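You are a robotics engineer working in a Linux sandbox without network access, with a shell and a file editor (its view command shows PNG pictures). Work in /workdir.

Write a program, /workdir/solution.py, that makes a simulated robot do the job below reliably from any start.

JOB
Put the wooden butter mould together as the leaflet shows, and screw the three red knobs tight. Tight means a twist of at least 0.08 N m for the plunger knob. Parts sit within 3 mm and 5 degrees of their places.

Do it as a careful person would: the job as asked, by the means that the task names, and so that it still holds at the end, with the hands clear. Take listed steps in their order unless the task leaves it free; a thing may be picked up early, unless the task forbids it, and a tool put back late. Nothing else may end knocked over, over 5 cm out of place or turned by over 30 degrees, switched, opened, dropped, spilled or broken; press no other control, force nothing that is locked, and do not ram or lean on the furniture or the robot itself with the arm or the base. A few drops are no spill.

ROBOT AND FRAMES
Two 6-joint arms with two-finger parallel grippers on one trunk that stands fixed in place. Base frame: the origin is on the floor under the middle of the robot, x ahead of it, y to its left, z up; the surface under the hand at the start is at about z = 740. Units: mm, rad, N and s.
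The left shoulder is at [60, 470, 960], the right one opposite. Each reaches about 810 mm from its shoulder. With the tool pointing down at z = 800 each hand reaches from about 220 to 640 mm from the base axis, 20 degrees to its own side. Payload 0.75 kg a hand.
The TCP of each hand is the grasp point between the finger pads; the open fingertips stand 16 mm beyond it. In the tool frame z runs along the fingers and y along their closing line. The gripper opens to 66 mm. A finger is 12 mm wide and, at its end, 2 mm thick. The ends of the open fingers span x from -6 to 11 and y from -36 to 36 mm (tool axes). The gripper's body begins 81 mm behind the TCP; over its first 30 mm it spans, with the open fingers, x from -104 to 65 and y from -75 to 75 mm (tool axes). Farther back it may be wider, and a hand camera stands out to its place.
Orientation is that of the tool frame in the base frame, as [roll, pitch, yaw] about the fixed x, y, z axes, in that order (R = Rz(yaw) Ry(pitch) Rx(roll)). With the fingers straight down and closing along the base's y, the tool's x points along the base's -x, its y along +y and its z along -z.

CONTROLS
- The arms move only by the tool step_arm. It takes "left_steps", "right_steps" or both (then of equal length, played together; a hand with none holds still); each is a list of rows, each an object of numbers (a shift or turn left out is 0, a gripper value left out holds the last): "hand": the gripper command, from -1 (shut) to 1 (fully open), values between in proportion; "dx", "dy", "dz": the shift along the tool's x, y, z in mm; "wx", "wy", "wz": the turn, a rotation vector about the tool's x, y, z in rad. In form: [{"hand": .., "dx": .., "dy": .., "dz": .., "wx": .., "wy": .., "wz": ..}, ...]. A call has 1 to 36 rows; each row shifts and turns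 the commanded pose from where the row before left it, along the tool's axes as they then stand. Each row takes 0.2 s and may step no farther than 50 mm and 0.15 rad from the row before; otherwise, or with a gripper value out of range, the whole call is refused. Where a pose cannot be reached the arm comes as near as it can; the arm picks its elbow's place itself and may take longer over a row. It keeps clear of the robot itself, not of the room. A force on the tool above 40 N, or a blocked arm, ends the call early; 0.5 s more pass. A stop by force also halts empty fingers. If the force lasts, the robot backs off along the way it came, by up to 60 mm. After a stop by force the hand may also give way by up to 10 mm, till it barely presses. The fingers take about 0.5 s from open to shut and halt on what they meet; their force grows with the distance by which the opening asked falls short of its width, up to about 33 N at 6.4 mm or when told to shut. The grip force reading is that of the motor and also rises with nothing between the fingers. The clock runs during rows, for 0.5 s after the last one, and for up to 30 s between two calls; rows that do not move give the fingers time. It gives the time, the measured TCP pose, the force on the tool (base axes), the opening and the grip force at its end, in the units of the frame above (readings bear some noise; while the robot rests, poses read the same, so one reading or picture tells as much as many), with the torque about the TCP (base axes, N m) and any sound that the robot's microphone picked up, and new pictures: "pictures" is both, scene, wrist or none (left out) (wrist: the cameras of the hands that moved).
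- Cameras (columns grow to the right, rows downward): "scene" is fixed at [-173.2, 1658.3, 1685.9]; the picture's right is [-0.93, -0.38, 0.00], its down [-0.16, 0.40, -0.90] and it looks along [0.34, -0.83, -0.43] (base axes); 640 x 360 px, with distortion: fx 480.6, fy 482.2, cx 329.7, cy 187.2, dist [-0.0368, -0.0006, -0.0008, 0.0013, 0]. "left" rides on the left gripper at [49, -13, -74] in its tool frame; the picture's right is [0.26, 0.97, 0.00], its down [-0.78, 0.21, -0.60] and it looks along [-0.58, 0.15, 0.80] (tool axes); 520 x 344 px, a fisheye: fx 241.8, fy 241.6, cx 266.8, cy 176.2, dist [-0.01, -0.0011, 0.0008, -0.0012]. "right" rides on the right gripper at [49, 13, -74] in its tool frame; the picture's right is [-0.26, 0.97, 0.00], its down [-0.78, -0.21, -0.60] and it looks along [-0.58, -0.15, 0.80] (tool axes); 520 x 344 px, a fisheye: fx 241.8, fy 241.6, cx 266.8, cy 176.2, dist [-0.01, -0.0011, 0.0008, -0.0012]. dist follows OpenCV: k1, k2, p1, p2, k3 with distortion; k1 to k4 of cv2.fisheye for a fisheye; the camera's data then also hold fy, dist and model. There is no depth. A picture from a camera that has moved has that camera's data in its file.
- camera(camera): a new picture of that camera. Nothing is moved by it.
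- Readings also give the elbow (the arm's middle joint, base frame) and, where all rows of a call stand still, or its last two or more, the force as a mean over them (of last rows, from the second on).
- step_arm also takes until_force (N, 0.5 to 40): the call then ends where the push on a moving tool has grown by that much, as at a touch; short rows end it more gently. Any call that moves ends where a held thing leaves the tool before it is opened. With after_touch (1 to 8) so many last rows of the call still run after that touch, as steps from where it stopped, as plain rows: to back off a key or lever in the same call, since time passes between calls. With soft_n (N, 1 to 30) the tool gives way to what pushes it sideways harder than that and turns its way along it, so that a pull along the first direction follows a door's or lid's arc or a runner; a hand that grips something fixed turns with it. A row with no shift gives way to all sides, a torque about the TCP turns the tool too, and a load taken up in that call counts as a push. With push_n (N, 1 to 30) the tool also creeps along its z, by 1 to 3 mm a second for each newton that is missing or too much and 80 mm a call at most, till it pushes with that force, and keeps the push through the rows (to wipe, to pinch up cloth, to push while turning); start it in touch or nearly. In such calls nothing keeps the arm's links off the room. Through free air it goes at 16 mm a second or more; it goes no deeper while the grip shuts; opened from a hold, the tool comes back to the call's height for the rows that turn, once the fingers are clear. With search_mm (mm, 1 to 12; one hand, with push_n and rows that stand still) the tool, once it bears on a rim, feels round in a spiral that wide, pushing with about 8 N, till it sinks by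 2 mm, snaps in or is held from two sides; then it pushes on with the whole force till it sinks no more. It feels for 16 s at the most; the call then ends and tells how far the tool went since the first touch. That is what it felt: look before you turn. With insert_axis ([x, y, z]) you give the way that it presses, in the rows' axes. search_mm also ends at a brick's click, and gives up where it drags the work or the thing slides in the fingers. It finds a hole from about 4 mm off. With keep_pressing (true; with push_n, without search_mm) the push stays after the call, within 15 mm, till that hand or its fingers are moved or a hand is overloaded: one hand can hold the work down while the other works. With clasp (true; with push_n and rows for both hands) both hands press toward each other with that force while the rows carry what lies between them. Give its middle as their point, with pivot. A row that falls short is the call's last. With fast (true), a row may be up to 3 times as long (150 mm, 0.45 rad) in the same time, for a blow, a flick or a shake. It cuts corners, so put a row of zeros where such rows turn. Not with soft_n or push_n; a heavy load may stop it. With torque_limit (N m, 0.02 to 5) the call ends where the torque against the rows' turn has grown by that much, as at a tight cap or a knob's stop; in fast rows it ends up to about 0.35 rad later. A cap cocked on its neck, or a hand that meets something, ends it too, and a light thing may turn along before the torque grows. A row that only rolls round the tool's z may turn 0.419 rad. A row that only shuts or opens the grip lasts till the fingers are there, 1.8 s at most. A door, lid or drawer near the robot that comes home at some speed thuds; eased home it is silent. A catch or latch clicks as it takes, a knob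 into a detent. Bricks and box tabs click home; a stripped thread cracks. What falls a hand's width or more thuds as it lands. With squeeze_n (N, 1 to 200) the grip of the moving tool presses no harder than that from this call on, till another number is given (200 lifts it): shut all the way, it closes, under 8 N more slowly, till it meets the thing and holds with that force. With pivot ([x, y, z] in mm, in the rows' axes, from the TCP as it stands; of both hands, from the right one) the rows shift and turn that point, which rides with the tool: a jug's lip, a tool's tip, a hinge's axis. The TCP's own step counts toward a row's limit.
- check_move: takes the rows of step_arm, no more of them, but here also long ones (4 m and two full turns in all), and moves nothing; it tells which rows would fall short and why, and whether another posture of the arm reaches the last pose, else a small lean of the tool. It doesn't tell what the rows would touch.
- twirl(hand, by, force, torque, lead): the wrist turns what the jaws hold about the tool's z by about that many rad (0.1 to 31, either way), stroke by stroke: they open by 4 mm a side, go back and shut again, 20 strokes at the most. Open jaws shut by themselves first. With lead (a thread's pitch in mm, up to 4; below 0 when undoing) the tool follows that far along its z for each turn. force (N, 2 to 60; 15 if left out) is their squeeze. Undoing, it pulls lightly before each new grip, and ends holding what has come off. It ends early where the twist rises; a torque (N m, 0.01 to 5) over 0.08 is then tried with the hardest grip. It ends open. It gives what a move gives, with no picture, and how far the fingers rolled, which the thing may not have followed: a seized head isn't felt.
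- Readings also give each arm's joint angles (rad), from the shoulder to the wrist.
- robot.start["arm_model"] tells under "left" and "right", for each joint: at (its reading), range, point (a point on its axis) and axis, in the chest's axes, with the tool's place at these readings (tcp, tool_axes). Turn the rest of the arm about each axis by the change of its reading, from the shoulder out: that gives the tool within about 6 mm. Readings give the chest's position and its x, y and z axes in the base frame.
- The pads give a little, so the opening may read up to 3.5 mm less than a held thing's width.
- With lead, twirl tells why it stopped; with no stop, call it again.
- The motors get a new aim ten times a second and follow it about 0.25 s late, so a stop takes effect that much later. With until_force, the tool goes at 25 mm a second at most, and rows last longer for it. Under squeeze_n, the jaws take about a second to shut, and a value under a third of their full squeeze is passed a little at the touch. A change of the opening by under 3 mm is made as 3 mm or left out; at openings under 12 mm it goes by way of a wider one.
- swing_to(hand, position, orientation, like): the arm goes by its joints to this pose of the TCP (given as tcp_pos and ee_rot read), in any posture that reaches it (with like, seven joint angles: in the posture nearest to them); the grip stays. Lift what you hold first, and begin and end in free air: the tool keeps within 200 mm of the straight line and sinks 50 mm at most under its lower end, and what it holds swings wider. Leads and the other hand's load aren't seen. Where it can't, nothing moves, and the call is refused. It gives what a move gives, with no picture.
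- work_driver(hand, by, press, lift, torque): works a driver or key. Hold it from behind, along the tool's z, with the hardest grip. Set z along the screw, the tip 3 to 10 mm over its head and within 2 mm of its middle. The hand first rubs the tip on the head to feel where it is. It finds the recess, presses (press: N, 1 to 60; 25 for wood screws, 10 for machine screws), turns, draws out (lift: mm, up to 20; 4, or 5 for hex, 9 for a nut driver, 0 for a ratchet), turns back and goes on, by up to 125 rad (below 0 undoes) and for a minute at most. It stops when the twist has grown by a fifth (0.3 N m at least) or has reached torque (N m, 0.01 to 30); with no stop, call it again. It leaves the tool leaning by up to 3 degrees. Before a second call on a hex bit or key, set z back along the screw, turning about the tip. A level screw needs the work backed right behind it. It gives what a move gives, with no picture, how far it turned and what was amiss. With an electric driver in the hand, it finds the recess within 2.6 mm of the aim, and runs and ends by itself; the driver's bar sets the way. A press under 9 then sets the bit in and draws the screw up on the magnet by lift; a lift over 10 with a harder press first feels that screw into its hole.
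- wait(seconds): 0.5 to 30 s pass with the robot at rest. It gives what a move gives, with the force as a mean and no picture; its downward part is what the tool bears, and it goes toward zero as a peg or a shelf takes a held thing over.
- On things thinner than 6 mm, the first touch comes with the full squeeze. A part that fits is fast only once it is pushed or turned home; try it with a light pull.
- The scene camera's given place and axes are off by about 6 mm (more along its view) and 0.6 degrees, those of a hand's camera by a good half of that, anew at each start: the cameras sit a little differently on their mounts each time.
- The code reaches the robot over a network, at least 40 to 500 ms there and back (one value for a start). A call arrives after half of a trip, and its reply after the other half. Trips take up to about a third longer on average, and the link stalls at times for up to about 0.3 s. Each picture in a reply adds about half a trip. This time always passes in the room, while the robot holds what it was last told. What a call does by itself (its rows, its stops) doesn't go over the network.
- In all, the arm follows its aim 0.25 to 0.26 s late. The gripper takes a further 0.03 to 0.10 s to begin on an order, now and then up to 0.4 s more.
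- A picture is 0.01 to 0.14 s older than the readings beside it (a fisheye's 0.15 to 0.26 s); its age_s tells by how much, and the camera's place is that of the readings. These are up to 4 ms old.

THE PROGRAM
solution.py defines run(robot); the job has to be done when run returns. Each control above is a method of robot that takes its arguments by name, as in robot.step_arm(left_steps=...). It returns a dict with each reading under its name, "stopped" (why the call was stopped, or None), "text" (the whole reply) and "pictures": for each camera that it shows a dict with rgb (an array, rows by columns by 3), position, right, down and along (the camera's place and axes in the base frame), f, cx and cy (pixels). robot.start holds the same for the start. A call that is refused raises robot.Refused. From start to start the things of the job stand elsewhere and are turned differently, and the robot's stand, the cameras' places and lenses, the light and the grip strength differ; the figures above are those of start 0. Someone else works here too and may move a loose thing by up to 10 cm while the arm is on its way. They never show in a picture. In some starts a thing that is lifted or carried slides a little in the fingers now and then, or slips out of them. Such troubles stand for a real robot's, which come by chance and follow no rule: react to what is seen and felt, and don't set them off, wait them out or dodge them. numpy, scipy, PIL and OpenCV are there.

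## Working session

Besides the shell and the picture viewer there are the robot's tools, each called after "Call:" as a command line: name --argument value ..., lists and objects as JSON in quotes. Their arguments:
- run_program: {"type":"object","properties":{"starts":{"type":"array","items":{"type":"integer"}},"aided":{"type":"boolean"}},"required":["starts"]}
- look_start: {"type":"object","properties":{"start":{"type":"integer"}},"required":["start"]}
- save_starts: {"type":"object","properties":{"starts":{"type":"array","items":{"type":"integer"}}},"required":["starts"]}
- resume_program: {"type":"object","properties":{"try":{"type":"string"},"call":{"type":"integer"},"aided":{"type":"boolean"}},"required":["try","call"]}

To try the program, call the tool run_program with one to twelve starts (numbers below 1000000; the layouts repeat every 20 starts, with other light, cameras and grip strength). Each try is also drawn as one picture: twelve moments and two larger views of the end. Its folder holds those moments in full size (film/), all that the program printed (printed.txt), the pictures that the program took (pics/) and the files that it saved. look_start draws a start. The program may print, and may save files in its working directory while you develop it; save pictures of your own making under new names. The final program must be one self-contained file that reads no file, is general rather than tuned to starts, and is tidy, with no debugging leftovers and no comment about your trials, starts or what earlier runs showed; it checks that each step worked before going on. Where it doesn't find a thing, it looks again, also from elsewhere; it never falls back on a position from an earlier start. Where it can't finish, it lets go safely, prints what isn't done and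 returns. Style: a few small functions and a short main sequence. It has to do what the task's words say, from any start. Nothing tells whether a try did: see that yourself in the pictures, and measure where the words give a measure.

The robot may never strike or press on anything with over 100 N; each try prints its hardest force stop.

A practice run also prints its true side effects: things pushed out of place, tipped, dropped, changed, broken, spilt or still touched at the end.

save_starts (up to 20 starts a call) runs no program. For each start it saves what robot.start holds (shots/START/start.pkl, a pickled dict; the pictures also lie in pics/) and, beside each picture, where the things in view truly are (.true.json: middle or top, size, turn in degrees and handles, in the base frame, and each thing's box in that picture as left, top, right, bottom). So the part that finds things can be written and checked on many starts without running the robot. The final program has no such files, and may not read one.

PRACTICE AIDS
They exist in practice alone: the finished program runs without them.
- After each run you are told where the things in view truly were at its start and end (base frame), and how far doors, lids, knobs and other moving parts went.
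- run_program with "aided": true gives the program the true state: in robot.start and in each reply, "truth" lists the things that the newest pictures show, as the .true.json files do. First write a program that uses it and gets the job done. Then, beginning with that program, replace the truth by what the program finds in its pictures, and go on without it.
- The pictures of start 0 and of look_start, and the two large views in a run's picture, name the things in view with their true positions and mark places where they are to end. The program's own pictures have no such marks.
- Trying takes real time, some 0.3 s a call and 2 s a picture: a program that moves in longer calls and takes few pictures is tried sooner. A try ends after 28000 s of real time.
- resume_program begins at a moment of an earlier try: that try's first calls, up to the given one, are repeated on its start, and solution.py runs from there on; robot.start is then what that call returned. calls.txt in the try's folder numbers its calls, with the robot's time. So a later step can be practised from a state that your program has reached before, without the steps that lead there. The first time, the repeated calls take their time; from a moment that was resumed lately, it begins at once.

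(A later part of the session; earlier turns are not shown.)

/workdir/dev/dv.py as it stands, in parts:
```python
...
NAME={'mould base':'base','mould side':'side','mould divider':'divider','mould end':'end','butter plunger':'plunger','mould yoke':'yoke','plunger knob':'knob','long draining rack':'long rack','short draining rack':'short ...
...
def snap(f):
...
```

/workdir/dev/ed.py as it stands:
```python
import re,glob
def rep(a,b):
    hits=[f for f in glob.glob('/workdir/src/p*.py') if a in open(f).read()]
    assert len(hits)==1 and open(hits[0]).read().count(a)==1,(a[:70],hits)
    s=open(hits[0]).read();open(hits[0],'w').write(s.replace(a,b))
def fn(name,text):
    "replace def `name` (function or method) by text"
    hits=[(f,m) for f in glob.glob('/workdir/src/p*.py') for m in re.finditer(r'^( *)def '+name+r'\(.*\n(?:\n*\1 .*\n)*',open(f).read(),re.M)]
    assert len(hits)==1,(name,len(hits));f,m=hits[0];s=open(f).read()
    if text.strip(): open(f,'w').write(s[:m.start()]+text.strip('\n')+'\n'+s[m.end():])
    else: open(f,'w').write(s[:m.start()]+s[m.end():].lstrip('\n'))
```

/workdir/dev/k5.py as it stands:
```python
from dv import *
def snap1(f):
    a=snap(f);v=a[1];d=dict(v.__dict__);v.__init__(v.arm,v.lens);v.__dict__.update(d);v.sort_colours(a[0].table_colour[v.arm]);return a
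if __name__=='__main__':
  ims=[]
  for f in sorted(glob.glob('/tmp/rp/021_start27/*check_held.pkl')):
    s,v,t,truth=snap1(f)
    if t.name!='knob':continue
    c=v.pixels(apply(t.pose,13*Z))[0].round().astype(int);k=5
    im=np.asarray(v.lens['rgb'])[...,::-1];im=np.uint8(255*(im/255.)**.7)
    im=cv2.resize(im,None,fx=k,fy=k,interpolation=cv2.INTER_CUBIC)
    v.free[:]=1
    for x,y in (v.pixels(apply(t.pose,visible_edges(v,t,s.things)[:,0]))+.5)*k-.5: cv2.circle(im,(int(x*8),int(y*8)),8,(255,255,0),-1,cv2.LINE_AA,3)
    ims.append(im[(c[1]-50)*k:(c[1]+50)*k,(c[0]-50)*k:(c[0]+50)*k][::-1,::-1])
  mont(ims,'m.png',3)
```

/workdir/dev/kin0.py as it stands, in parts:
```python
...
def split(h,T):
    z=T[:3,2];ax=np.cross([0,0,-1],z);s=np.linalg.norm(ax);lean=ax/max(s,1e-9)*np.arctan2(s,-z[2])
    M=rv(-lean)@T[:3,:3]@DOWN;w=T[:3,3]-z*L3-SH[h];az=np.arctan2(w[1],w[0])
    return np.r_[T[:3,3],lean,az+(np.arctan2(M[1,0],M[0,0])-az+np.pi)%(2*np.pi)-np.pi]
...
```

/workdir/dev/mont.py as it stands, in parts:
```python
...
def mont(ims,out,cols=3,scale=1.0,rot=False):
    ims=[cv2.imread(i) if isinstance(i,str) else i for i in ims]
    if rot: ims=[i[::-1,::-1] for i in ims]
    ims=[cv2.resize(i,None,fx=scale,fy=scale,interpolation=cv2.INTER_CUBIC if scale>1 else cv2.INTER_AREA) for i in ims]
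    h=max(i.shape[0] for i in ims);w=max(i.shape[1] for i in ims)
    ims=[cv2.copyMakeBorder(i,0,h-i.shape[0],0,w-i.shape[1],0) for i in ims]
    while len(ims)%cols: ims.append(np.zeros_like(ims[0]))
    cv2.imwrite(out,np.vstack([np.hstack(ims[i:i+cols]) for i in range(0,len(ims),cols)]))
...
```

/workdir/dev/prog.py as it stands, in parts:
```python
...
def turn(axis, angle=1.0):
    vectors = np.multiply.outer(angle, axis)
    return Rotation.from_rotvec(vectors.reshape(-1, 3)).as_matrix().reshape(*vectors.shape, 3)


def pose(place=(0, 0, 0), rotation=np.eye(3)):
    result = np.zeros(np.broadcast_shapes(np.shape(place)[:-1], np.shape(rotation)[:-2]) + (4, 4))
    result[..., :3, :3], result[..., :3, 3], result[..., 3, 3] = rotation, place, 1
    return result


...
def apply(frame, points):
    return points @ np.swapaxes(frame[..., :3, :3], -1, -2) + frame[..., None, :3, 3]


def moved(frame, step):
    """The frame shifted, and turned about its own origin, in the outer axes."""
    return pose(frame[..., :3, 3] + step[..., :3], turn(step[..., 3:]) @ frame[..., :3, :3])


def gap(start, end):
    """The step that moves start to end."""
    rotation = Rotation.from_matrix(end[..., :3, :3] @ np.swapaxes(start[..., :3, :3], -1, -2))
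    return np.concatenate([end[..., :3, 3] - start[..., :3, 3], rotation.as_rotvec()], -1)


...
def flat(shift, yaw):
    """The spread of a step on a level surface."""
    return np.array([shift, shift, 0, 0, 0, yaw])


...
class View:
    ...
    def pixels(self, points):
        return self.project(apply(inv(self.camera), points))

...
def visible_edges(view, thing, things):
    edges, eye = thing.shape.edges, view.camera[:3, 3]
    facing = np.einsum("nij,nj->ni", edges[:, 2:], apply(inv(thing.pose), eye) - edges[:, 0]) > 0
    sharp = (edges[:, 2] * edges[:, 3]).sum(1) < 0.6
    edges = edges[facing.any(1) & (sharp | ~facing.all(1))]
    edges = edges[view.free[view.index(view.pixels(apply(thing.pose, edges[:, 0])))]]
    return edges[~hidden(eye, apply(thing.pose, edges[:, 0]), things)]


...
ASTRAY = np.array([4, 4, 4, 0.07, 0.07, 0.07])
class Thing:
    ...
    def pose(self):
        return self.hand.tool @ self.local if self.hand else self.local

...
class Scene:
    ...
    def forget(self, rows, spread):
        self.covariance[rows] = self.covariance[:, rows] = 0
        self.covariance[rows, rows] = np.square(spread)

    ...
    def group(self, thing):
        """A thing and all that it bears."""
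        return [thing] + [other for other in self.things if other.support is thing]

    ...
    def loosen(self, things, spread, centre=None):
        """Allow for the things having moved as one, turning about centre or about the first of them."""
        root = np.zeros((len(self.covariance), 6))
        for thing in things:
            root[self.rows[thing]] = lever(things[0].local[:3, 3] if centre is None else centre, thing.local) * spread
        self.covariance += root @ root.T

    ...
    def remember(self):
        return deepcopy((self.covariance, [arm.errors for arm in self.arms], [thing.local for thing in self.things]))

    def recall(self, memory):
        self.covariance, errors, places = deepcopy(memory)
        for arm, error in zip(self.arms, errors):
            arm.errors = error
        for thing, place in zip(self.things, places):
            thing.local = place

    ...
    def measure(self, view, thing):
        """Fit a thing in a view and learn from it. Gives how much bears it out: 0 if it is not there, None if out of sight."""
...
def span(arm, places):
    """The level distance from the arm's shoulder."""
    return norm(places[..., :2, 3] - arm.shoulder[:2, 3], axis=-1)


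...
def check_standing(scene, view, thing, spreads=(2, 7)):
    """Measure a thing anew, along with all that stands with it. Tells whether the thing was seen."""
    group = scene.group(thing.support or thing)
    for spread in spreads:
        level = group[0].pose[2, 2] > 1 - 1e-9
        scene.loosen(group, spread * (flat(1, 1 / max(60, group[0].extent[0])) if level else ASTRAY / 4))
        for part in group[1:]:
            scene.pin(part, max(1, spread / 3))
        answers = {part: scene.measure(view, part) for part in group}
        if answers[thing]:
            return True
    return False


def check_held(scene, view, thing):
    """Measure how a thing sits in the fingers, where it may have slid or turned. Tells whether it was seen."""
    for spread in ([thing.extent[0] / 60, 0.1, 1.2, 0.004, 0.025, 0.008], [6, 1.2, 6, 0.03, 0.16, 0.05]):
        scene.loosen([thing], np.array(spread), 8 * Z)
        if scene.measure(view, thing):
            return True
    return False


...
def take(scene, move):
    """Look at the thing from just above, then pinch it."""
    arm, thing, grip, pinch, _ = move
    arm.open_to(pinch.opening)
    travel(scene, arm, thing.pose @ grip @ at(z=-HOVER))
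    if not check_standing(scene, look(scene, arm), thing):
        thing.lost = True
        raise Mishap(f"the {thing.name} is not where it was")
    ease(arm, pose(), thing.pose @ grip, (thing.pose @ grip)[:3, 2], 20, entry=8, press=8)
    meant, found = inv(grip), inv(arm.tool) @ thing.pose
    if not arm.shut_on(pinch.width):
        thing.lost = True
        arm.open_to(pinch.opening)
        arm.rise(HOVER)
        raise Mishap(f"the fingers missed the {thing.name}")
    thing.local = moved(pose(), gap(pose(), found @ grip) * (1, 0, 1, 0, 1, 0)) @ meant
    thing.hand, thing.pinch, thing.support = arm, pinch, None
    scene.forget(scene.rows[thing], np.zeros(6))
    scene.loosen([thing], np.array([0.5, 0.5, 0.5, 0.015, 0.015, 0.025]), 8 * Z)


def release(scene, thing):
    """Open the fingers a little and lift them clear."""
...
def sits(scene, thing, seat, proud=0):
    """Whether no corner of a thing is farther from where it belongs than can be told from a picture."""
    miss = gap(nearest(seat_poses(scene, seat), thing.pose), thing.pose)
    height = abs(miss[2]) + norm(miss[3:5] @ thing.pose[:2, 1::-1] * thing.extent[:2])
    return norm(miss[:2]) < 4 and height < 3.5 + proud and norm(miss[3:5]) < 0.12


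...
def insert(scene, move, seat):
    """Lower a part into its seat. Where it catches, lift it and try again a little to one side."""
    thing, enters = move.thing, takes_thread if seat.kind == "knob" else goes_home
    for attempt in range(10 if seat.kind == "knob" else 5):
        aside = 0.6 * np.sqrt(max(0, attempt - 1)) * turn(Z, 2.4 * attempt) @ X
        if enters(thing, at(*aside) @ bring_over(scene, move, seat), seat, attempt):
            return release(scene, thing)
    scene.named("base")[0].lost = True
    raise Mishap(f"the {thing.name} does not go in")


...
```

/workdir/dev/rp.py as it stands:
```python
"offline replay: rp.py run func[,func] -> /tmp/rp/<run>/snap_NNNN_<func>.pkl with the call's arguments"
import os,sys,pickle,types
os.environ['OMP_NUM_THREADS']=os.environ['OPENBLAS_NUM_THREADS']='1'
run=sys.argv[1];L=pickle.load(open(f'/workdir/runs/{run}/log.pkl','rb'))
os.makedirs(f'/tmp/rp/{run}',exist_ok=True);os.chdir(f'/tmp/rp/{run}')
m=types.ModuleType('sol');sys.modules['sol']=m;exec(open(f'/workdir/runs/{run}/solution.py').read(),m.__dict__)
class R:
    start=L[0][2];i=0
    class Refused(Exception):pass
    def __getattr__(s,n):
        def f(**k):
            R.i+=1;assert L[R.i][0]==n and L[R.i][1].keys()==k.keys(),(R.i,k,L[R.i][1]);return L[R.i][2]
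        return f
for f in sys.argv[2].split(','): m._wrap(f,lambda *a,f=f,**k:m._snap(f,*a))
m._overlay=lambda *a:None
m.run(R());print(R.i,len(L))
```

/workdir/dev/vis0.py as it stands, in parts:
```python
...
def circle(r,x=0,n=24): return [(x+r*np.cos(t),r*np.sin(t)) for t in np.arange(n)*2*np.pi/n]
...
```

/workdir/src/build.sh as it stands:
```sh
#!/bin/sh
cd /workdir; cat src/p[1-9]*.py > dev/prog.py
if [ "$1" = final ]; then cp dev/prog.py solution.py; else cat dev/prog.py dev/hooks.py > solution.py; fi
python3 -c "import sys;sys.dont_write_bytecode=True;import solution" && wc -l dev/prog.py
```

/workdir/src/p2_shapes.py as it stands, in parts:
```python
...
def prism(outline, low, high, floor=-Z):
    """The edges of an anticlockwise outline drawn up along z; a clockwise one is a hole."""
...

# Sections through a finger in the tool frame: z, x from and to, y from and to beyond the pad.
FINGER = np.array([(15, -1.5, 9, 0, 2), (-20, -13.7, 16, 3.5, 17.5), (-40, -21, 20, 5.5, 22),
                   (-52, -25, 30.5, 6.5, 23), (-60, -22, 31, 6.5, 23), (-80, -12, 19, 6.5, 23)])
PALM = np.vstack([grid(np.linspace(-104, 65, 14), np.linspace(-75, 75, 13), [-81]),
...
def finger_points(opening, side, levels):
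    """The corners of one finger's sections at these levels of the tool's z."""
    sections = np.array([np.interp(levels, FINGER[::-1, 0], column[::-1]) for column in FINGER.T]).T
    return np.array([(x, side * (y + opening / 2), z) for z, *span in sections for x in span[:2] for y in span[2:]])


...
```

View /workdir/dev/m.png

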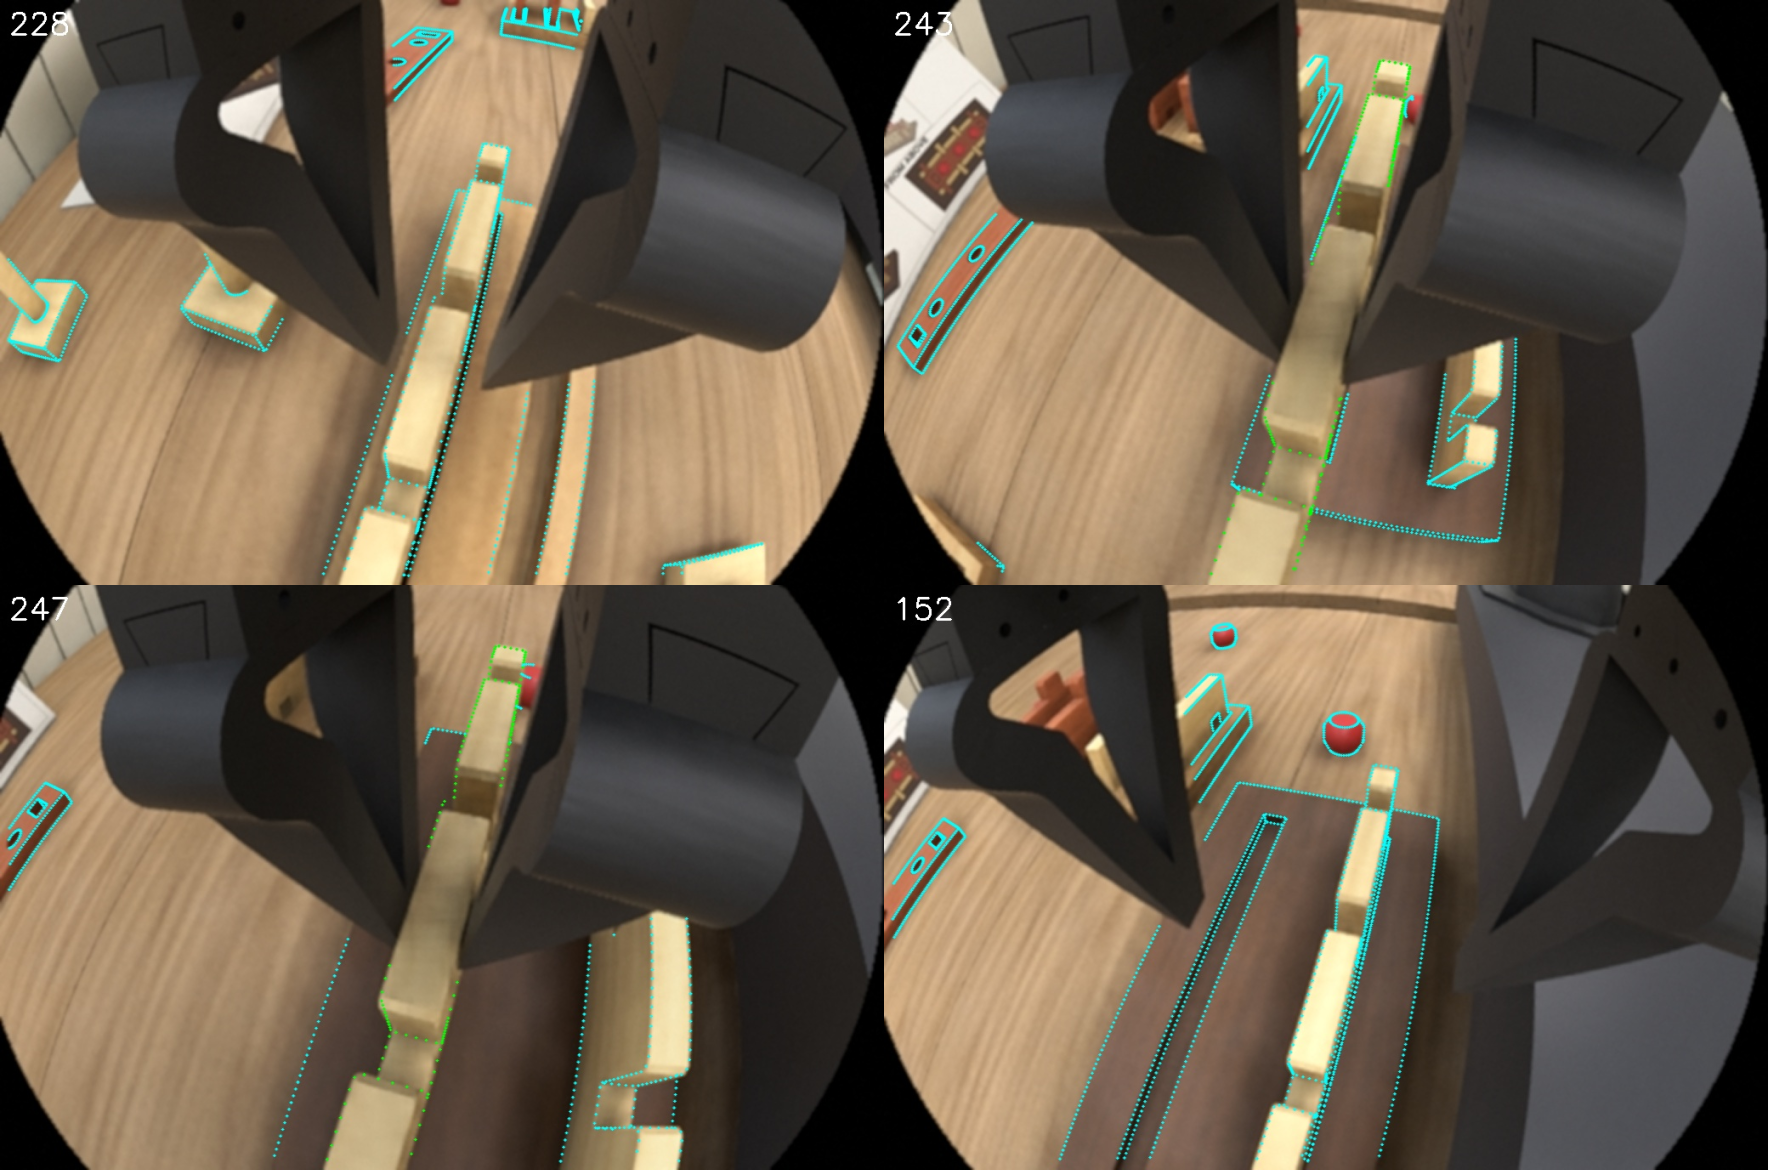

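```bash
cd /workdir/dev; (python3 rp.py 020_start27 check_held,check_standing > /tmp/a.txt 2>&1 &) ; cat > h1.py <<'EOF'
from k5 import *
def e(t,truth):
    c=apply(t.pose,t.extent*(0,0,.5))[0];u=min([u for u in truth if NAME.get(u['name'])==t.name],key=lambda u:norm(u['centre']-c))
    z=apply(t.pose,t.shape.edges[:,0])[:,2]
    return np.r_[c-u['centre'],np.ptp(z)-t.extent[2],np.ptp(u['foot_top_z'])-t.extent[2]].round(1)
if __name__=='__main__':
  for f in sorted(glob.glob(f'/tmp/rp/{sys.argv[1]}/*check_*.pkl')):
    t=snap(f)[2]
    if t.name=='base':continue
    a=snap1(f);s,v,t,truth=*a[:3],a[-1];b=e(t,truth)
    r=(check_held if 'held' in f else check_standing)(*a[:-1])
    print(f.split('snap_')[1][:4],'H' if 'held' in f else 'S',t.name[:4],*b,'->',*e(t,truth)[:4])
EOF
python3 h1.py 021_start913
```

```text
0087 S side -3.5 1.4 0.0 -0.0 0.0 -> -2.8 1.0 0.0 -0.0
0119 S side -3.4 1.6 0.4 1.5 1.0 -> -3.0 1.9 1.1 2.2
0135 H side -2.8 1.8 1.8 1.4 1.0 -> -2.9 1.6 1.7 0.8
0139 H side -4.2 1.1 1.9 2.6 3.0 -> -4.2 1.3 2.1 3.1
0157 S side -4.3 1.4 2.1 3.8 0.0 -> -3.8 1.3 2.2 1.9
0172 H side -3.6 0.5 0.8 2.2 2.0 -> -3.7 1.3 0.9 5.1
0176 H side -3.6 1.6 1.9 1.9 6.0 -> -3.6 1.5 1.9 2.9
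0195 S side -2.6 1.0 -0.0 -0.0 0.0 -> -3.9 1.5 0.0 -0.0
0228 S side -3.4 0.8 0.9 0.8 0.0 -> -4.1 3.2 7.9 16.4
0243 H side -3.4 4.4 7.9 2.2 15.0 -> -3.8 3.0 6.2 3.6
0247 H side -4.2 2.3 6.0 2.2 9.0 -> -4.2 2.3 6.3 3.4
0254 H side -3.7 2.4 7.0 1.7 6.0 -> -3.8 3.7 6.7 3.5
0258 H side -4.7 5.1 5.2 2.9 8.0 -> -4.6 5.4 5.6 4.6
0265 H side -3.4 4.1 7.0 2.2 5.0 -> -3.5 4.2 6.5 4.6
0269 H side -4.3 4.2 5.0 3.2 7.0 -> -4.3 4.2 4.3 2.0
0279 H side -4.1 3.5 4.5 2.2 3.0 -> -4.1 3.5 4.6 3.3
0283 H side -4.9 3.6 4.9 2.2 5.0 -> -4.8 3.6 4.9 2.4
0308 H side -3.6 3.0 5.4 1.1 2.0 -> -3.7 3.0 4.4 2.3
0312 H side -4.2 3.8 3.9 2.1 3.0 -> -4.2 3.7 3.6 1.7
0325 H side -4.5 4.7 3.2 2.3 6.0 -> -4.4 3.8 1.0 6.9
0334 S side -3.3 2.6 0.0 0.0 0.0 -> -3.9 1.6 0.0 0.0
0349 S side -3.9 1.6 0.0 0.0 0.0 -> -3.4 2.1 0.0 0.0
0363 H side -3.6 2.3 0.0 1.8 1.0 -> -3.4 2.0 1.6 1.3
0367 H side -4.4 1.8 0.9 1.6 2.0 -> -4.4 1.7 1.0 1.9
0388 S divi -5.0 0.6 0.5 -0.0 0.0 -> -4.6 1.1 0.5 -0.0
0423 S divi -4.4 1.2 -1.6 0.6 0.0 -> -5.5 1.2 0.6 0.8
0437 H divi -3.4 0.9 0.8 0.6 1.0 -> -3.7 0.9 1.5 0.2
0459 S divi -3.5 0.7 0.5 -0.0 0.0 -> -4.7 0.4 0.5 -0.0
0493 S divi -4.8 0.8 -1.1 0.1 0.0 -> -4.9 0.4 -0.5 1.7
0508 H divi -4.3 1.1 0.1 0.6 2.0 -> -4.8 1.1 0.7 1.3
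0531 S end -4.6 -0.0 0.5 -0.0 0.0 -> -5.0 -0.0 0.5 -0.0
0567 S end -5.7 0.7 -1.3 0.3 0.0 -> -5.0 0.7 0.4 0.2
0582 H end -3.8 1.9 -0.1 0.5 2.0 -> -4.6 1.3 0.1 1.0
0608 S end -2.5 2.1 0.5 -0.0 0.0 -> -5.1 -0.1 0.5 -0.0
0640 S end -5.2 0.4 -0.4 -0.2 0.0 -> -5.5 -0.1 -0.4 -0.2
0655 H end -4.6 1.6 -1.5 0.4 1.0 -> -4.7 1.5 0.3 0.7
0682 S plun -3.2 2.4 -0.5 -0.0 0.0 -> -3.1 2.4 -0.5 -0.0
0715 S plun -4.0 1.3 0.1 0.1 0.0 -> -3.4 1.8 -0.0 0.3
0730 H plun -4.7 1.2 -1.2 0.0 0.0 -> -4.4 0.9 -0.0 0.2
0735 H plun -4.0 0.0 0.4 0.1 8.0 -> -4.5 1.5 1.1 3.9
0761 S plun -4.0 1.1 -0.5 -0.0 0.0 -> -3.8 0.6 -0.5 -0.0
0793 S plun -3.4 1.3 -0.4 0.1 0.0 -> -3.7 0.6 -0.3 0.3
0808 H plun -3.9 0.5 0.6 0.3 1.0 -> -3.2 0.7 0.7 0.5
0814 H plun -4.2 2.2 -2.2 0.4 6.0 -> -4.3 0.1 -1.4 2.4
```

```bash
cd /workdir/dev; python3 h1.py 021_start27 | grep -v ' S ' ; cat /tmp/a.txt | tail -1;  python3 h1.py 020_start27 | grep -v ' S ' | head -30
```

```text
0095 H side 1.9 0.4 0.5 1.5 1.0 -> 2.0 0.6 0.2 5.4
0099 H side 2.3 0.9 0.2 2.5 10.0 -> 2.4 0.9 0.4 2.8
0131 H side 1.9 -1.3 0.2 0.3 2.0 -> 2.2 -0.9 0.2 3.2
0135 H side 2.9 0.7 -0.8 2.1 1.0 -> 2.9 0.8 -0.8 3.5
0177 H divi 1.8 0.1 0.0 0.3 0.0 -> 2.6 -0.1 -0.3 0.6
0218 H divi 2.6 0.6 21.3 0.3 1.0 -> 2.8 0.2 1.1 0.9
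0261 H end 3.4 -0.4 -0.4 0.3 0.0 -> 3.4 0.0 0.1 0.3
0304 H end 2.4 0.0 0.1 0.2 1.0 -> 2.6 0.4 1.0 0.3
0344 H plun 1.8 0.2 0.1 0.1 0.0 -> 1.5 0.5 0.0 0.2
0393 H plun 1.1 1.0 -0.8 0.3 1.0 -> 1.7 0.3 -0.2 0.4
0396 H plun 2.8 0.1 -0.6 0.2 2.0 -> 2.9 0.3 -0.5 0.6
0446 H plun -0.1 2.3 0.1 0.2 1.0 -> -1.1 2.2 -0.3 0.6
0478 H plun 0.4 0.6 -0.9 0.2 1.0 -> 1.0 0.2 1.4 0.4
0528 H yoke 2.4 -0.3 0.2 2.0 1.2 -> 2.6 -0.0 1.0 1.2
0530 H yoke 2.4 -0.3 0.5 2.4 3.2 -> 2.4 -0.3 0.6 3.0
0575 H knob 3.4 -0.3 -0.4 0.2 0.0 -> 3.2 -0.6 -0.5 0.9
0720 H knob 2.0 -0.3 -0.6 0.2 0.0 -> 2.0 -0.4 -0.3 1.1
0849 H knob 3.2 -0.1 1.0 0.3 1.0 -> 1.8 0.8 0.6 0.8
0880 H knob 1.5 0.4 0.0 0.2 1.0 -> 1.6 0.2 0.3 0.8
0925 H knob 4.4 0.9 -0.6 0.2 1.0 -> 5.3 1.0 0.7 0.5
0957 H knob 2.8 -0.7 -1.7 0.1 3.0 -> 3.0 -0.6 0.3 0.7
0085 H side 3.4 2.1 1.5 2.6 4.0 -> 3.4 1.5 1.6 0.6
0100 H side 3.2 2.5 0.8 2.3 7.0 -> 3.2 2.4 0.5 2.0
0116 H side 3.8 2.8 -0.5 3.0 3.0 -> 3.7 2.7 -0.3 1.3
0130 H side 3.2 2.0 0.6 1.2 4.0 -> 3.2 1.9 0.7 0.9
0146 H side 2.9 2.8 -0.2 2.0 4.0 -> 2.8 2.7 0.1 1.8
0170 H side 3.5 2.3 1.2 1.2 5.0 -> 3.5 1.8 1.4 7.9
0190 H side 3.0 1.4 0.5 2.4 9.0 -> 3.1 1.5 0.4 4.4
0216 H side 3.4 1.9 -0.1 1.8 6.0 -> 3.4 2.4 0.0 2.5
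0235 H side 2.0 4.0 -0.1 2.1 2.0 -> 2.0 3.4 -0.1 5.5
0263 H side 2.3 2.1 0.5 1.8 2.0 -> 2.6 2.4 -0.4 4.0
0283 H side 2.9 1.6 0.5 2.2 4.0 -> 3.0 1.9 -0.0 2.7
0300 H side 2.3 1.5 -0.3 2.2 2.0 -> 2.3 1.2 -0.1 5.3
0314 H side 2.6 1.4 1.5 1.0 3.0 -> 2.6 1.1 1.6 6.9
0339 H side 2.6 1.7 0.7 1.8 2.0 -> 2.5 1.6 1.2 6.3
0368 H side 3.2 1.9 0.7 0.3 5.0 -> 3.3 1.6 0.7 8.6
0393 H side 3.2 1.8 -0.1 4.1 3.0 -> 3.0 1.5 0.4 6.3
0411 H side 3.1 2.0 -0.4 1.2 1.0 -> 3.0 1.8 -0.3 4.5
0426 H side 2.2 3.1 -0.1 1.0 8.0 -> 2.2 3.2 -0.2 1.5
0454 H side 2.3 0.6 -0.3 1.8 3.0 -> 2.3 0.6 0.5 1.0
0466 H side 3.7 2.1 0.5 1.4 5.0 -> 3.8 2.3 0.2 5.8
0482 H side 3.1 2.1 6.0 2.3 3.0 -> 3.1 2.2 0.9 3.3
```

```bash
cd /workdir/dev; cat > h2.py <<'EOF'
from k5 import *
ims=[]
for f in sys.argv[1:]:
    s,v,t,truth=snap1(f'/tmp/rp/{f}_check_held.pkl');k=5
    im=cv2.resize(np.asarray(v.lens['rgb'])[...,::-1],None,fx=k,fy=k,interpolation=cv2.INTER_CUBIC)
    px=(v.pixels(apply(t.pose,visible_edges(v,t,s.things)[:,0]))+.5)*k-.5
    for x,y in px: cv2.circle(im,(int(x*8),int(y*8)),8,(255,0,0),-1,cv2.LINE_AA,3)
    check_held(s,v,t)
    for x,y in (v.pixels(apply(t.pose,visible_edges(v,t,s.things)[:,0]))+.5)*k-.5: cv2.circle(im,(int(x*8),int(y*8)),8,(0,0,255),-1,cv2.LINE_AA,3)
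    c=px.mean(0);M=cv2.getRotationMatrix2D(tuple(c),14*v.arm.side,1);M[0,2]-=c[0]-200
    ims.append(cv2.warpAffine(im,M,(400,1650))[::-1,::-1].transpose(1,0,2))
mont(ims,'m.png',1)
EOF
python3 h2.py 021_start27/snap_0095 021_start27/snap_0131 021_start913/snap_0363
```

```text
(no output)
```

View /workdir/dev/m.png

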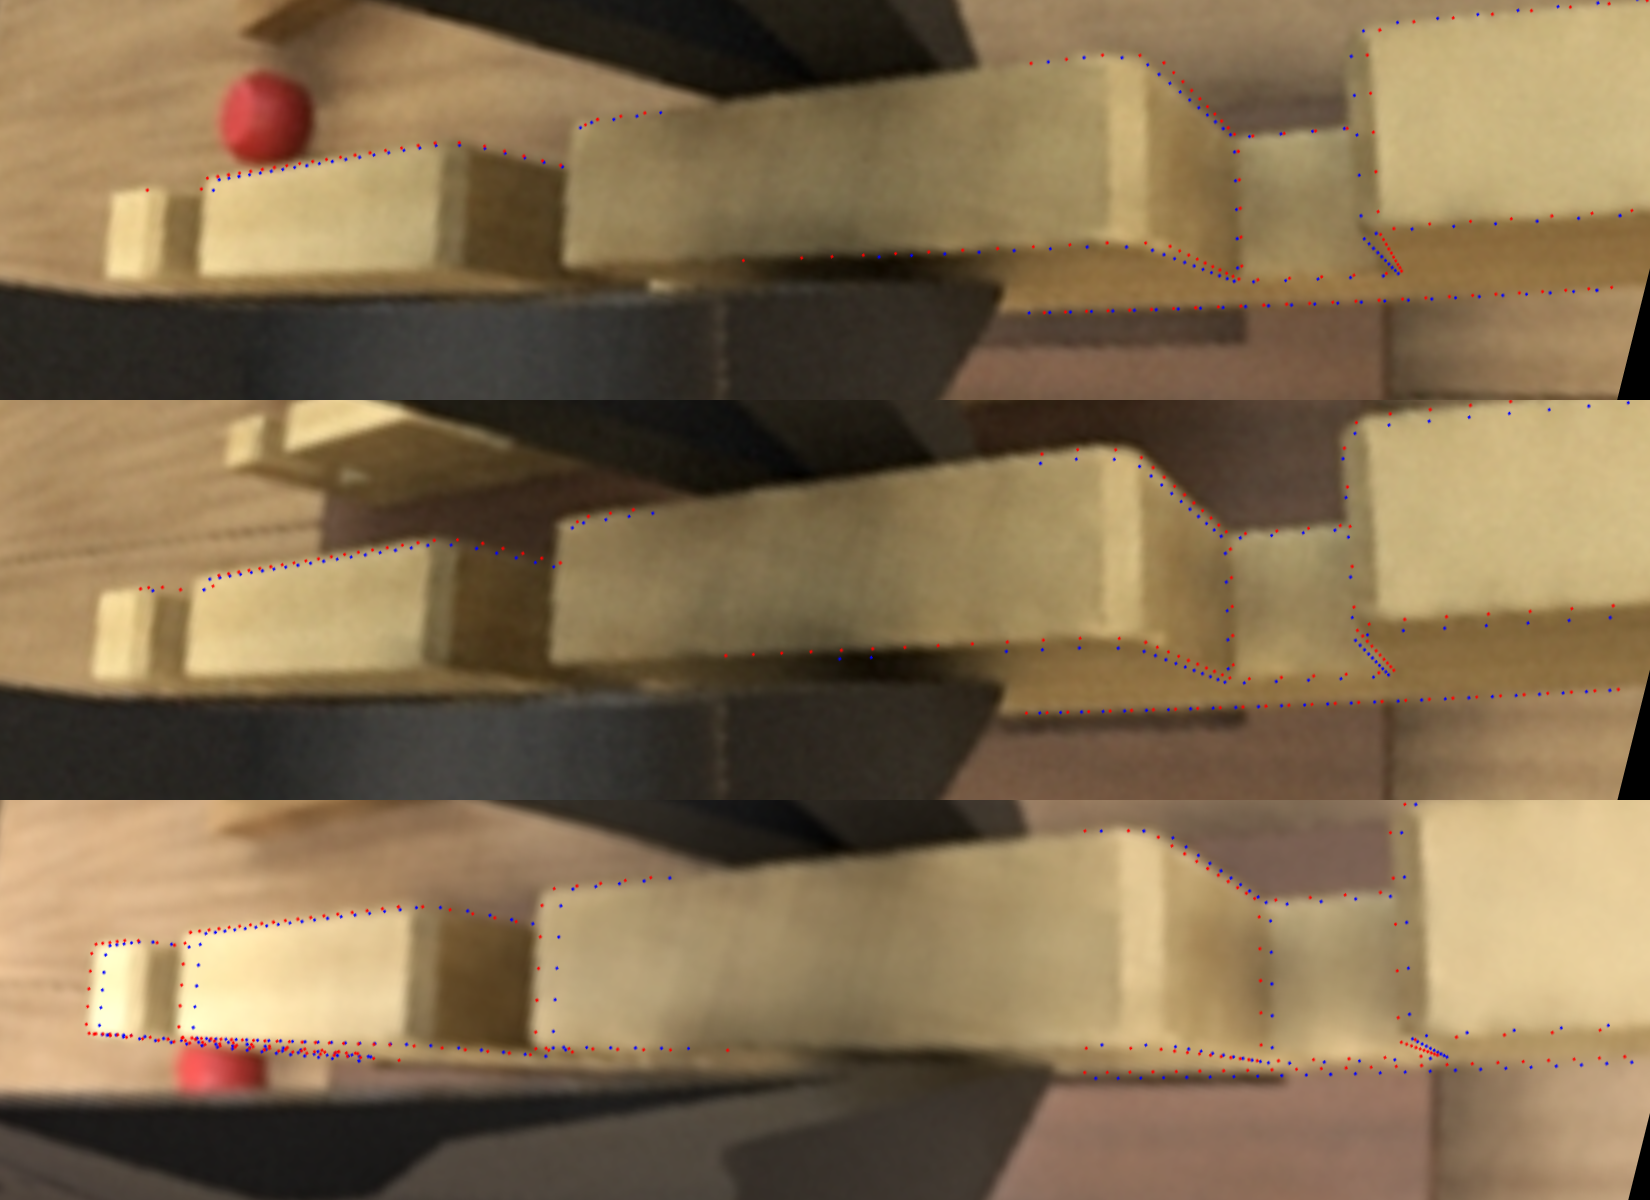

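```bash
cd /workdir/dev; cat > h3.py <<'EOF'
from k5 import *
ims=[]
for f in sys.argv[1:]:
    s,v,t,truth=snap1(f'/tmp/rp/{f}_check_held.pkl')
    im=np.uint8(255*(np.asarray(v.lens['rgb'])[...,::-1]/255.)**.6).copy()
    cv2.drawContours(im,cv2.findContours(np.uint8(v.free),cv2.RETR_LIST,cv2.CHAIN_APPROX_NONE)[0],-1,(0,255,0),1)
    print(f,v.arm.opening,moved(v.arm.mount,v.arm.errors[12:18])[:3,3])
    ims.append(im[::-1,::-1])
mont(ims,'m.png',3,1.15)
EOF
python3 h3.py 021_start27/snap_0095 021_start27/snap_0177 021_start27/snap_0344 021_start913/snap_0363 021_start913/snap_0437 021_start27/snap_0528
```

```text
021_start27/snap_0095 11.3 [ 49.5  -14.91 -77.49]
021_start27/snap_0177 10.9 [ 50.35  17.19 -74.82]
021_start27/snap_0344 14.7 [ 49.47 -14.93 -77.52]
021_start913/snap_0363 11.2 [ 46.37  -9.89 -72.34]
021_start913/snap_0437 10.8 [ 45.82  13.67 -67.78]
021_start27/snap_0528 43.0 [ 49.38 -14.98 -77.51]
```

View /workdir/dev/m.png

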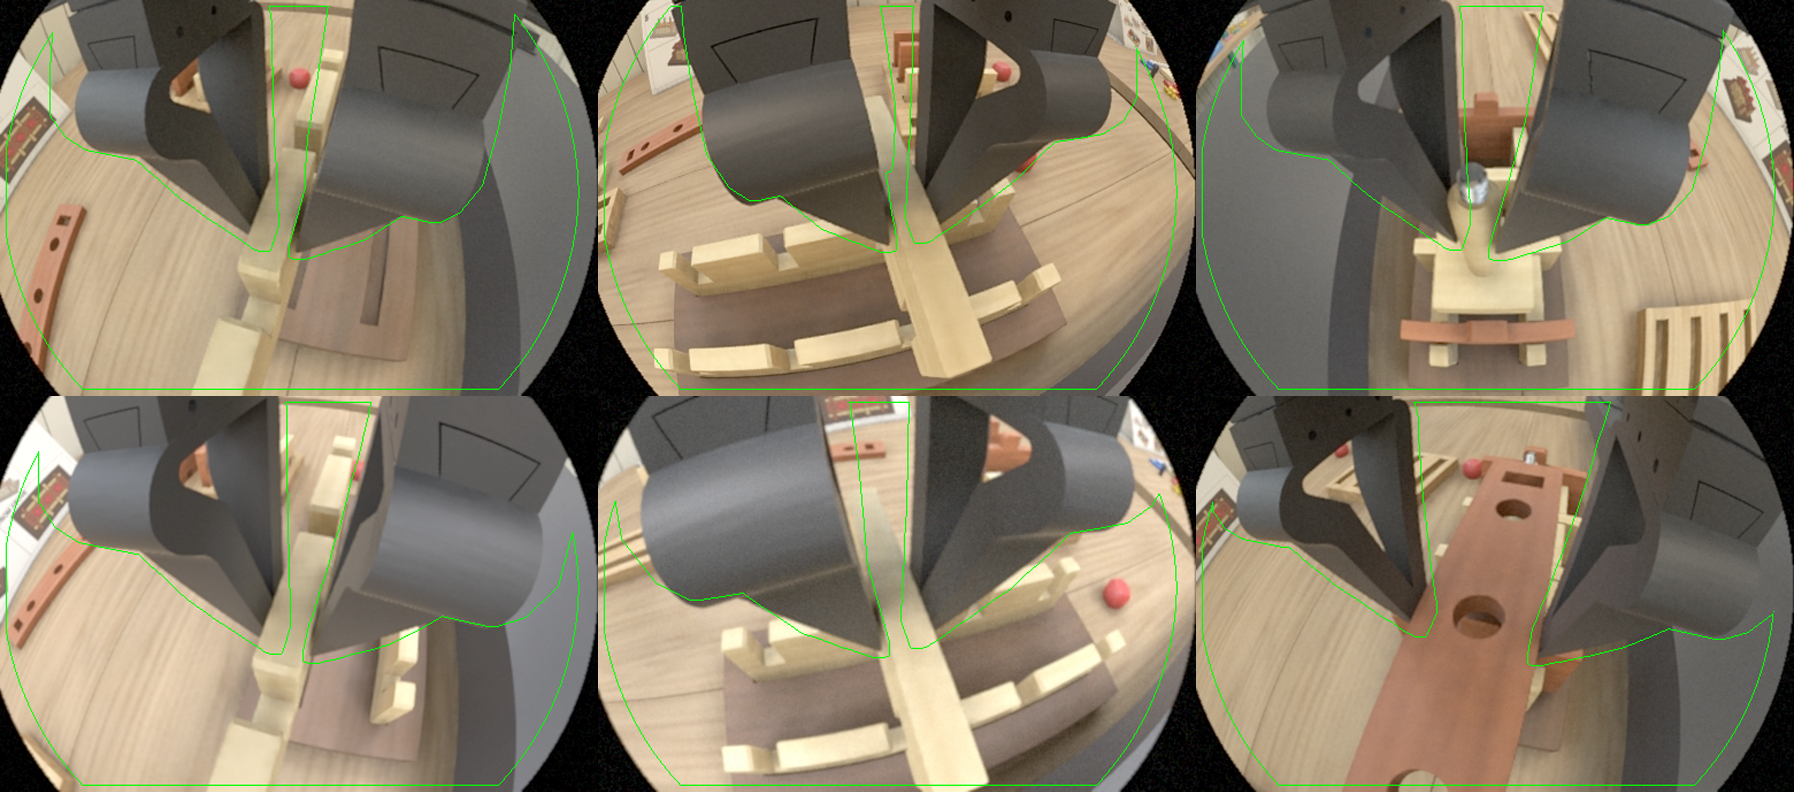

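```bash
cd /workdir/src; PYTHONPATH=../dev python3 - <<'EOF'
from ed import *
rep('''# Sections through a finger in the tool frame: z, x from and to, y from and to beyond the pad.
FINGER = np.array([(15, -1.5, 9, 0, 2), (-20, -13.7, 16, 3.5, 17.5), (-40, -21, 20, 5.5, 22),
                   (-52, -25, 30.5, 6.5, 23), (-60, -22, 31, 6.5, 23), (-80, -12, 19, 6.5, 23)])''',
'''# Sections through a finger in the tool frame: z, x and y of both inner corners, outer y; y counts from the pad.
FINGER = np.array([(15, -1.5, 0, 9, 0, 2), (-20, -13.7, 3.5, 16, 3.5, 17.5), (-40, -21, 5.5, 20, 5.5, 22),
                   (-52, -25, 6.5, 30.5, 8.2, 23), (-60, -22, 6.5, 31, 8.3, 23), (-80, -12, 6.5, 19, 8.5, 23)])''')
rep('''    return np.array([(x, side * (y + opening / 2), z) for z, *span in sections for x in span[:2] for y in span[2:]])''',
'''    return (sections[:, [[1, 2, 0], [3, 4, 0], [1, 5, 0], [3, 5, 0]]].reshape(-1, 3) + opening / 2 * Y) * (1, side, 1)''')
rep(".sum(1) < 0.6",".sum(1) < 0.75")
rep("[thing.extent[0] / 60, 0.1, 1.2, 0.004, 0.025, 0.008]","[0.3, 0.1, 1.2, 0.003, 0.4 / thing.extent[0], 0.005]")
rep("np.array([0.5, 0.5, 0.5, 0.015, 0.015, 0.025])","np.array([0.6, 0.4, 0.5, 0.01, 0.006, 0.02])")
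rep('''        level = group[0].pose[2, 2] > 1 - 1e-9
        scene.loosen(group, spread * (flat(1, 1 / max(60, group[0].extent[0])) if level else ASTRAY / 4))
''','''        scene.loosen(group, flat(spread, spread / max(60, group[0].extent[0])))
''')
rep('''            return release(scene, thing)
    scene.named''','''            return release(scene, thing)
        scene.loosen([thing], np.array([0.4, 0.1, 1, 0.005, 1.2 / thing.extent[0], 0.005]), 8 * Z)
    scene.named''')
rep("height < 3.5 + proud","height < 4.8 + proud")
EOF
./build.sh; cd ../dev; sed -i 's/a=snap(f);v=a\[1\];d=dict(v.__dict__);/a=snap(f);v=a[1];d=dict(v.__dict__);del d["free"];/' k5.py
cat > h4.py <<'EOF'
from h1 import *
for run in sys.argv[1:]:
  o=[]
  for f in sorted(glob.glob(f'/tmp/rp/{run}/*check_held.pkl')):
    a=snap(f);t=a[2]
    if t.name in('knob',):continue
    s,v,t,truth=snap1(f);r=s.rows[t]
    if abs(s.covariance[r[5],r[5]]-.025**2)>1e-8:continue
    p=t.local;m=s.remember();G=[]
    for sp in ([1.5,.5,.5,.015,.04,.025],[0.6, 0.4, 0.5, 0.01, 0.006, 0.02]):
        s.recall(m);s.forget(r,np.zeros(6));s.loosen([t],np.array(sp),8*Z);check_held(s,v,t);G.append((gap(p,t.local)*[1,1,1,57,57,57]).round(1))
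    print(f.split('snap_')[1][:4],t.name[:4],*G[0],'|',*G[1])
EOF
python3 h4.py 021_start27 021_start913 020_start27
```

```text
1547 dev/prog.py
0095 side -1.2 0.2 0.7 0.1 -0.8 0.1 | -0.9 0.1 0.4 0.1 -0.5 0.0
0131 side -0.1 -0.1 -0.7 0.5 -0.4 0.2 | 0.0 -0.1 -0.8 0.5 -0.3 0.2
0177 divi -1.1 0.3 -0.1 -0.9 -0.6 -0.2 | -1.0 0.3 -0.1 -0.9 -0.4 -0.2
0218 divi -0.7 -0.3 19.9 0.2 -0.7 -0.2 | -0.5 -0.3 20.2 0.2 -0.6 -0.2
0261 end -0.4 0.2 -0.7 -0.6 -0.1 -0.0 | -0.4 0.2 -0.7 -0.6 -0.1 -0.0
0304 end -0.5 -0.1 -1.0 -0.3 -0.1 -0.2 | -0.5 -0.1 -1.0 -0.3 -0.1 -0.2
0344 plun 0.2 0.1 0.2 0.3 0.6 0.4 | 0.2 0.0 0.0 0.3 0.5 0.4
0393 plun -0.6 -0.3 -0.3 0.8 0.7 0.0 | -0.4 -0.3 -0.8 0.7 0.5 0.1
0446 plun 1.5 0.4 -0.4 -0.2 0.5 0.1 | 1.5 0.3 -0.3 -0.1 0.5 0.1
0478 plun -1.5 0.7 -1.8 -0.6 -0.7 0.5 | -1.3 0.7 -2.2 -0.8 -0.7 0.5
0528 yoke 0.2 0.1 -0.8 0.0 -0.2 -0.1 | 0.2 0.1 -0.8 0.0 -0.1 -0.1
0135 side -1.1 -0.5 1.2 0.9 -1.0 0.3 | -0.7 -0.5 0.8 0.8 -0.7 0.2
0172 side -1.7 0.3 0.7 -0.6 -1.7 -0.2 | -1.2 0.3 0.2 -0.5 -1.2 -0.1
0243 side -2.2 0.3 3.0 -1.1 -2.6 -0.3 | -0.5 0.3 3.5 -1.1 0.7 -0.7
0363 side -1.3 0.6 -0.3 -0.7 -0.9 0.0 | -0.9 0.6 -0.6 -0.7 -0.6 -0.0
0437 divi 0.1 -0.2 -0.7 0.4 -0.4 -0.0 | 0.1 -0.2 -0.7 0.4 -0.2 -0.0
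0508 divi -1.1 -0.1 -0.2 0.1 0.5 -0.1 | 0.6 -0.0 -0.8 0.2 0.0 -0.3
0582 end 0.4 1.3 -0.5 -1.3 -0.4 -0.2 | 0.4 1.1 -0.2 -0.5 -0.3 0.1
0655 end -0.4 0.4 -1.8 -0.7 -0.3 -0.4 | -0.4 0.4 -1.8 -0.6 -0.3 -0.3
0730 plun -0.3 0.3 -0.9 -0.3 0.4 -0.5 | -0.2 0.3 -1.1 -0.2 0.3 -0.4
0808 plun 0.6 0.8 -0.2 -0.2 0.5 0.2 | 0.6 0.7 -0.3 -0.2 0.5 0.3
0085 side -0.6 0.0 0.4 0.1 -0.3 0.2 | -0.3 0.0 0.1 0.1 -0.2 0.2
0263 side -0.5 0.4 0.2 -0.5 -0.7 0.3 | -0.3 0.4 0.0 -0.5 -0.5 0.3
0454 side -0.1 -0.4 -0.1 0.9 -0.4 0.2 | 0.0 -0.4 -0.2 0.9 -0.3 0.2
0622 side -0.3 -0.5 0.5 1.0 -0.6 0.2 | -0.1 -0.5 0.3 0.9 -0.4 0.1
0796 side 0.2 -0.0 7.3 0.1 0.0 0.1 | 0.0 -0.0 7.5 0.1 -0.0 0.1
0948 side -0.5 0.3 -0.3 -0.2 -0.6 0.3 | -0.3 0.3 -0.5 -0.2 -0.4 0.3
1112 side -0.6 0.5 -0.7 -0.6 -0.6 0.1 | -0.5 0.5 -0.9 -0.6 -0.5 0.1
1258 side -0.3 -0.3 0.3 0.7 -0.4 0.2 | -0.2 -0.3 0.2 0.6 -0.3 0.2
1432 side -0.1 0.5 0.3 -0.6 -0.5 0.2 | -0.0 0.5 0.2 -0.6 -0.4 0.2
1594 side -0.2 0.4 -0.6 -0.5 -0.6 0.1 | -0.0 0.4 -0.8 -0.5 -0.4 0.1
1732 side -1.6 0.3 -0.1 -0.3 -0.3 0.1 | -1.3 0.3 -0.3 -0.3 -0.2 0.1
1872 side -1.5 -0.3 -0.9 0.6 -0.5 0.1 | -1.1 -0.3 -1.2 0.6 -0.3 0.1
```

```bash
cd /workdir/dev; cat > h5.py <<'EOF'
from h1 import *
D=[]
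for run,ns in (('021_start27',(95,131)),('021_start913',(363,)),('020_start27',(85,263,454,622,948,1112))):
  for n in ns: D.append(snap1(f'/tmp/rp/{run}/snap_{n:04d}_check_held.pkl'));D[-1]+=(D[-1][0].remember(),)
for L,w,c,cz,d,th in [(115,6.8,2,2,28,6),(115,6.8,2,2,29,6),(115,6.8,2,2,30,6),(115,6.6,2,2,28.5,6),(115,7,2,2,28.5,6),(115,6.8,2.5,2.5,28.5,6),(115,6.8,2,3,28.5,6),(116,6.8,2,2,28.5,6),(114,6.8,2,2,28.5,6),(115,6.8,2,2,28.5,6.08),(115,6.8,2,2,28.5,5.92)]:
    cut=[(w+c,0),(w,cz),(w,d),(-w,d),(-w,cz),(-w-c,0)]
    o=[(-L,0),(L,0),(L,56),*[(x+a,56-b) for x in (93,31,-31,-93) for a,b in cut],(-L,56)];G=[]
    for s,v,t,_,m in D:
        s.recall(m);t.shape=t.shape._replace(edges=prism(o,-th,th)@turn(X,-np.pi/2));p=t.local;s.forget(s.rows[t],np.zeros(6));s.loosen([t],np.array([1.5,.5,1.5,.015,.04,.025]),8*Z);e=s.measure(v,t);G.append(np.r_[gap(p,t.local)*[1,1,1,57,57,57],e])
    G=np.array(G)[:,[0,2,4,6]];print(L,w,c,cz,d,th,G.mean(0),G.std(0)[:3])
EOF
python3 h5.py
```

```text
115 6.8 2 2 28 6 [-0.61 -0.01 -0.59 36.82] [0.43 0.5  0.18]
115 6.8 2 2 29 6 [-0.33 -0.25 -0.44 37.25] [0.38 0.47 0.15]
115 6.8 2 2 30 6 [-0.64  0.01 -0.6  36.44] [0.38 0.5  0.14]
115 6.6 2 2 28.5 6 [-0.13 -0.62 -0.27 42.29] [0.38 0.46 0.15]
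115 7 2 2 28.5 6 [ 0.25 -0.53 -0.4  36.48] [0.34 0.47 0.12]
115 6.8 2.5 2.5 28.5 6 [-0.28 -0.32 -0.41 29.96] [0.37 0.48 0.15]
115 6.8 2 3 28.5 6 [-0.31 -0.44 -0.2  32.64] [0.37 0.48 0.19]
116 6.8 2 2 28.5 6 [-0.42 -0.17 -0.49 36.31] [0.4  0.48 0.17]
114 6.8 2 2 28.5 6 [-0.51 -0.11 -0.57 37.53] [0.43 0.48 0.19]
115 6.8 2 2 28.5 6.08 [-0.96  0.38 -0.84 36.25] [0.41 0.51 0.17]
115 6.8 2 2 28.5 5.92 [ 0.21 -0.82 -0.13 37.91] [0.33 0.49 0.13]
```

```bash
cd /workdir/dev; python3 - <<'EOF'
import re
s=open('h5.py').read()
s=re.sub(r"th in \[.*\]:","th in [(115,6.5,2,2,28.5,6),(115,6.4,2,2,28.5,6),(115,6.6,1.8,1.8,28.5,6),(115,6.6,2,2,28,6),(115,6.6,2,2,29,6),(115,6.6,2,2,28.5,5.95),(115,6.5,2,2,28.5,5.95),(115,6.6,2,1.6,28.5,6),(115,6.7,1.8,1.8,28.5,6),(115,6.5,2.2,2.2,28.5,6),(114.5,6.6,2,2,28.5,6),(115.5,6.6,2,2,28.5,6)]:",s)
exec(s)
EOF
```

```text
115 6.5 2 2 28.5 6 [-0.06 -0.74 -0.23 43.19] [0.36 0.47 0.13]
115 6.4 2 2 28.5 6 [-0.03 -0.82 -0.21 43.57] [0.36 0.47 0.13]
115 6.6 1.8 1.8 28.5 6 [ 0.02 -0.72 -0.18 44.43] [0.37 0.47 0.14]
115 6.6 2 2 28 6 [-0.14 -0.61 -0.29 41.92] [0.38 0.45 0.16]
115 6.6 2 2 29 6 [-0.14 -0.62 -0.28 42.64] [0.38 0.46 0.14]
115 6.6 2 2 28.5 5.95 [ 0.04 -0.79 -0.16 43.16] [0.39 0.47 0.15]
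115 6.5 2 2 28.5 5.95 [ 0.08 -0.89 -0.13 44.52] [0.39 0.47 0.15]
115 6.6 2 1.6 28.5 6 [-0.1  -0.36 -0.32 37.3 ] [0.37 0.46 0.15]
115 6.7 1.8 1.8 28.5 6 [-0.05 -0.6  -0.23 42.33] [0.37 0.46 0.14]
115 6.5 2.2 2.2 28.5 6 [-0.17 -0.7  -0.26 40.18] [0.36 0.47 0.13]
114.5 6.6 2 2 28.5 6 [-0.15 -0.61 -0.29 42.13] [0.37 0.45 0.14]
115.5 6.6 2 2 28.5 6 [-0.12 -0.62 -0.27 42.  ] [0.38 0.46 0.15]
```

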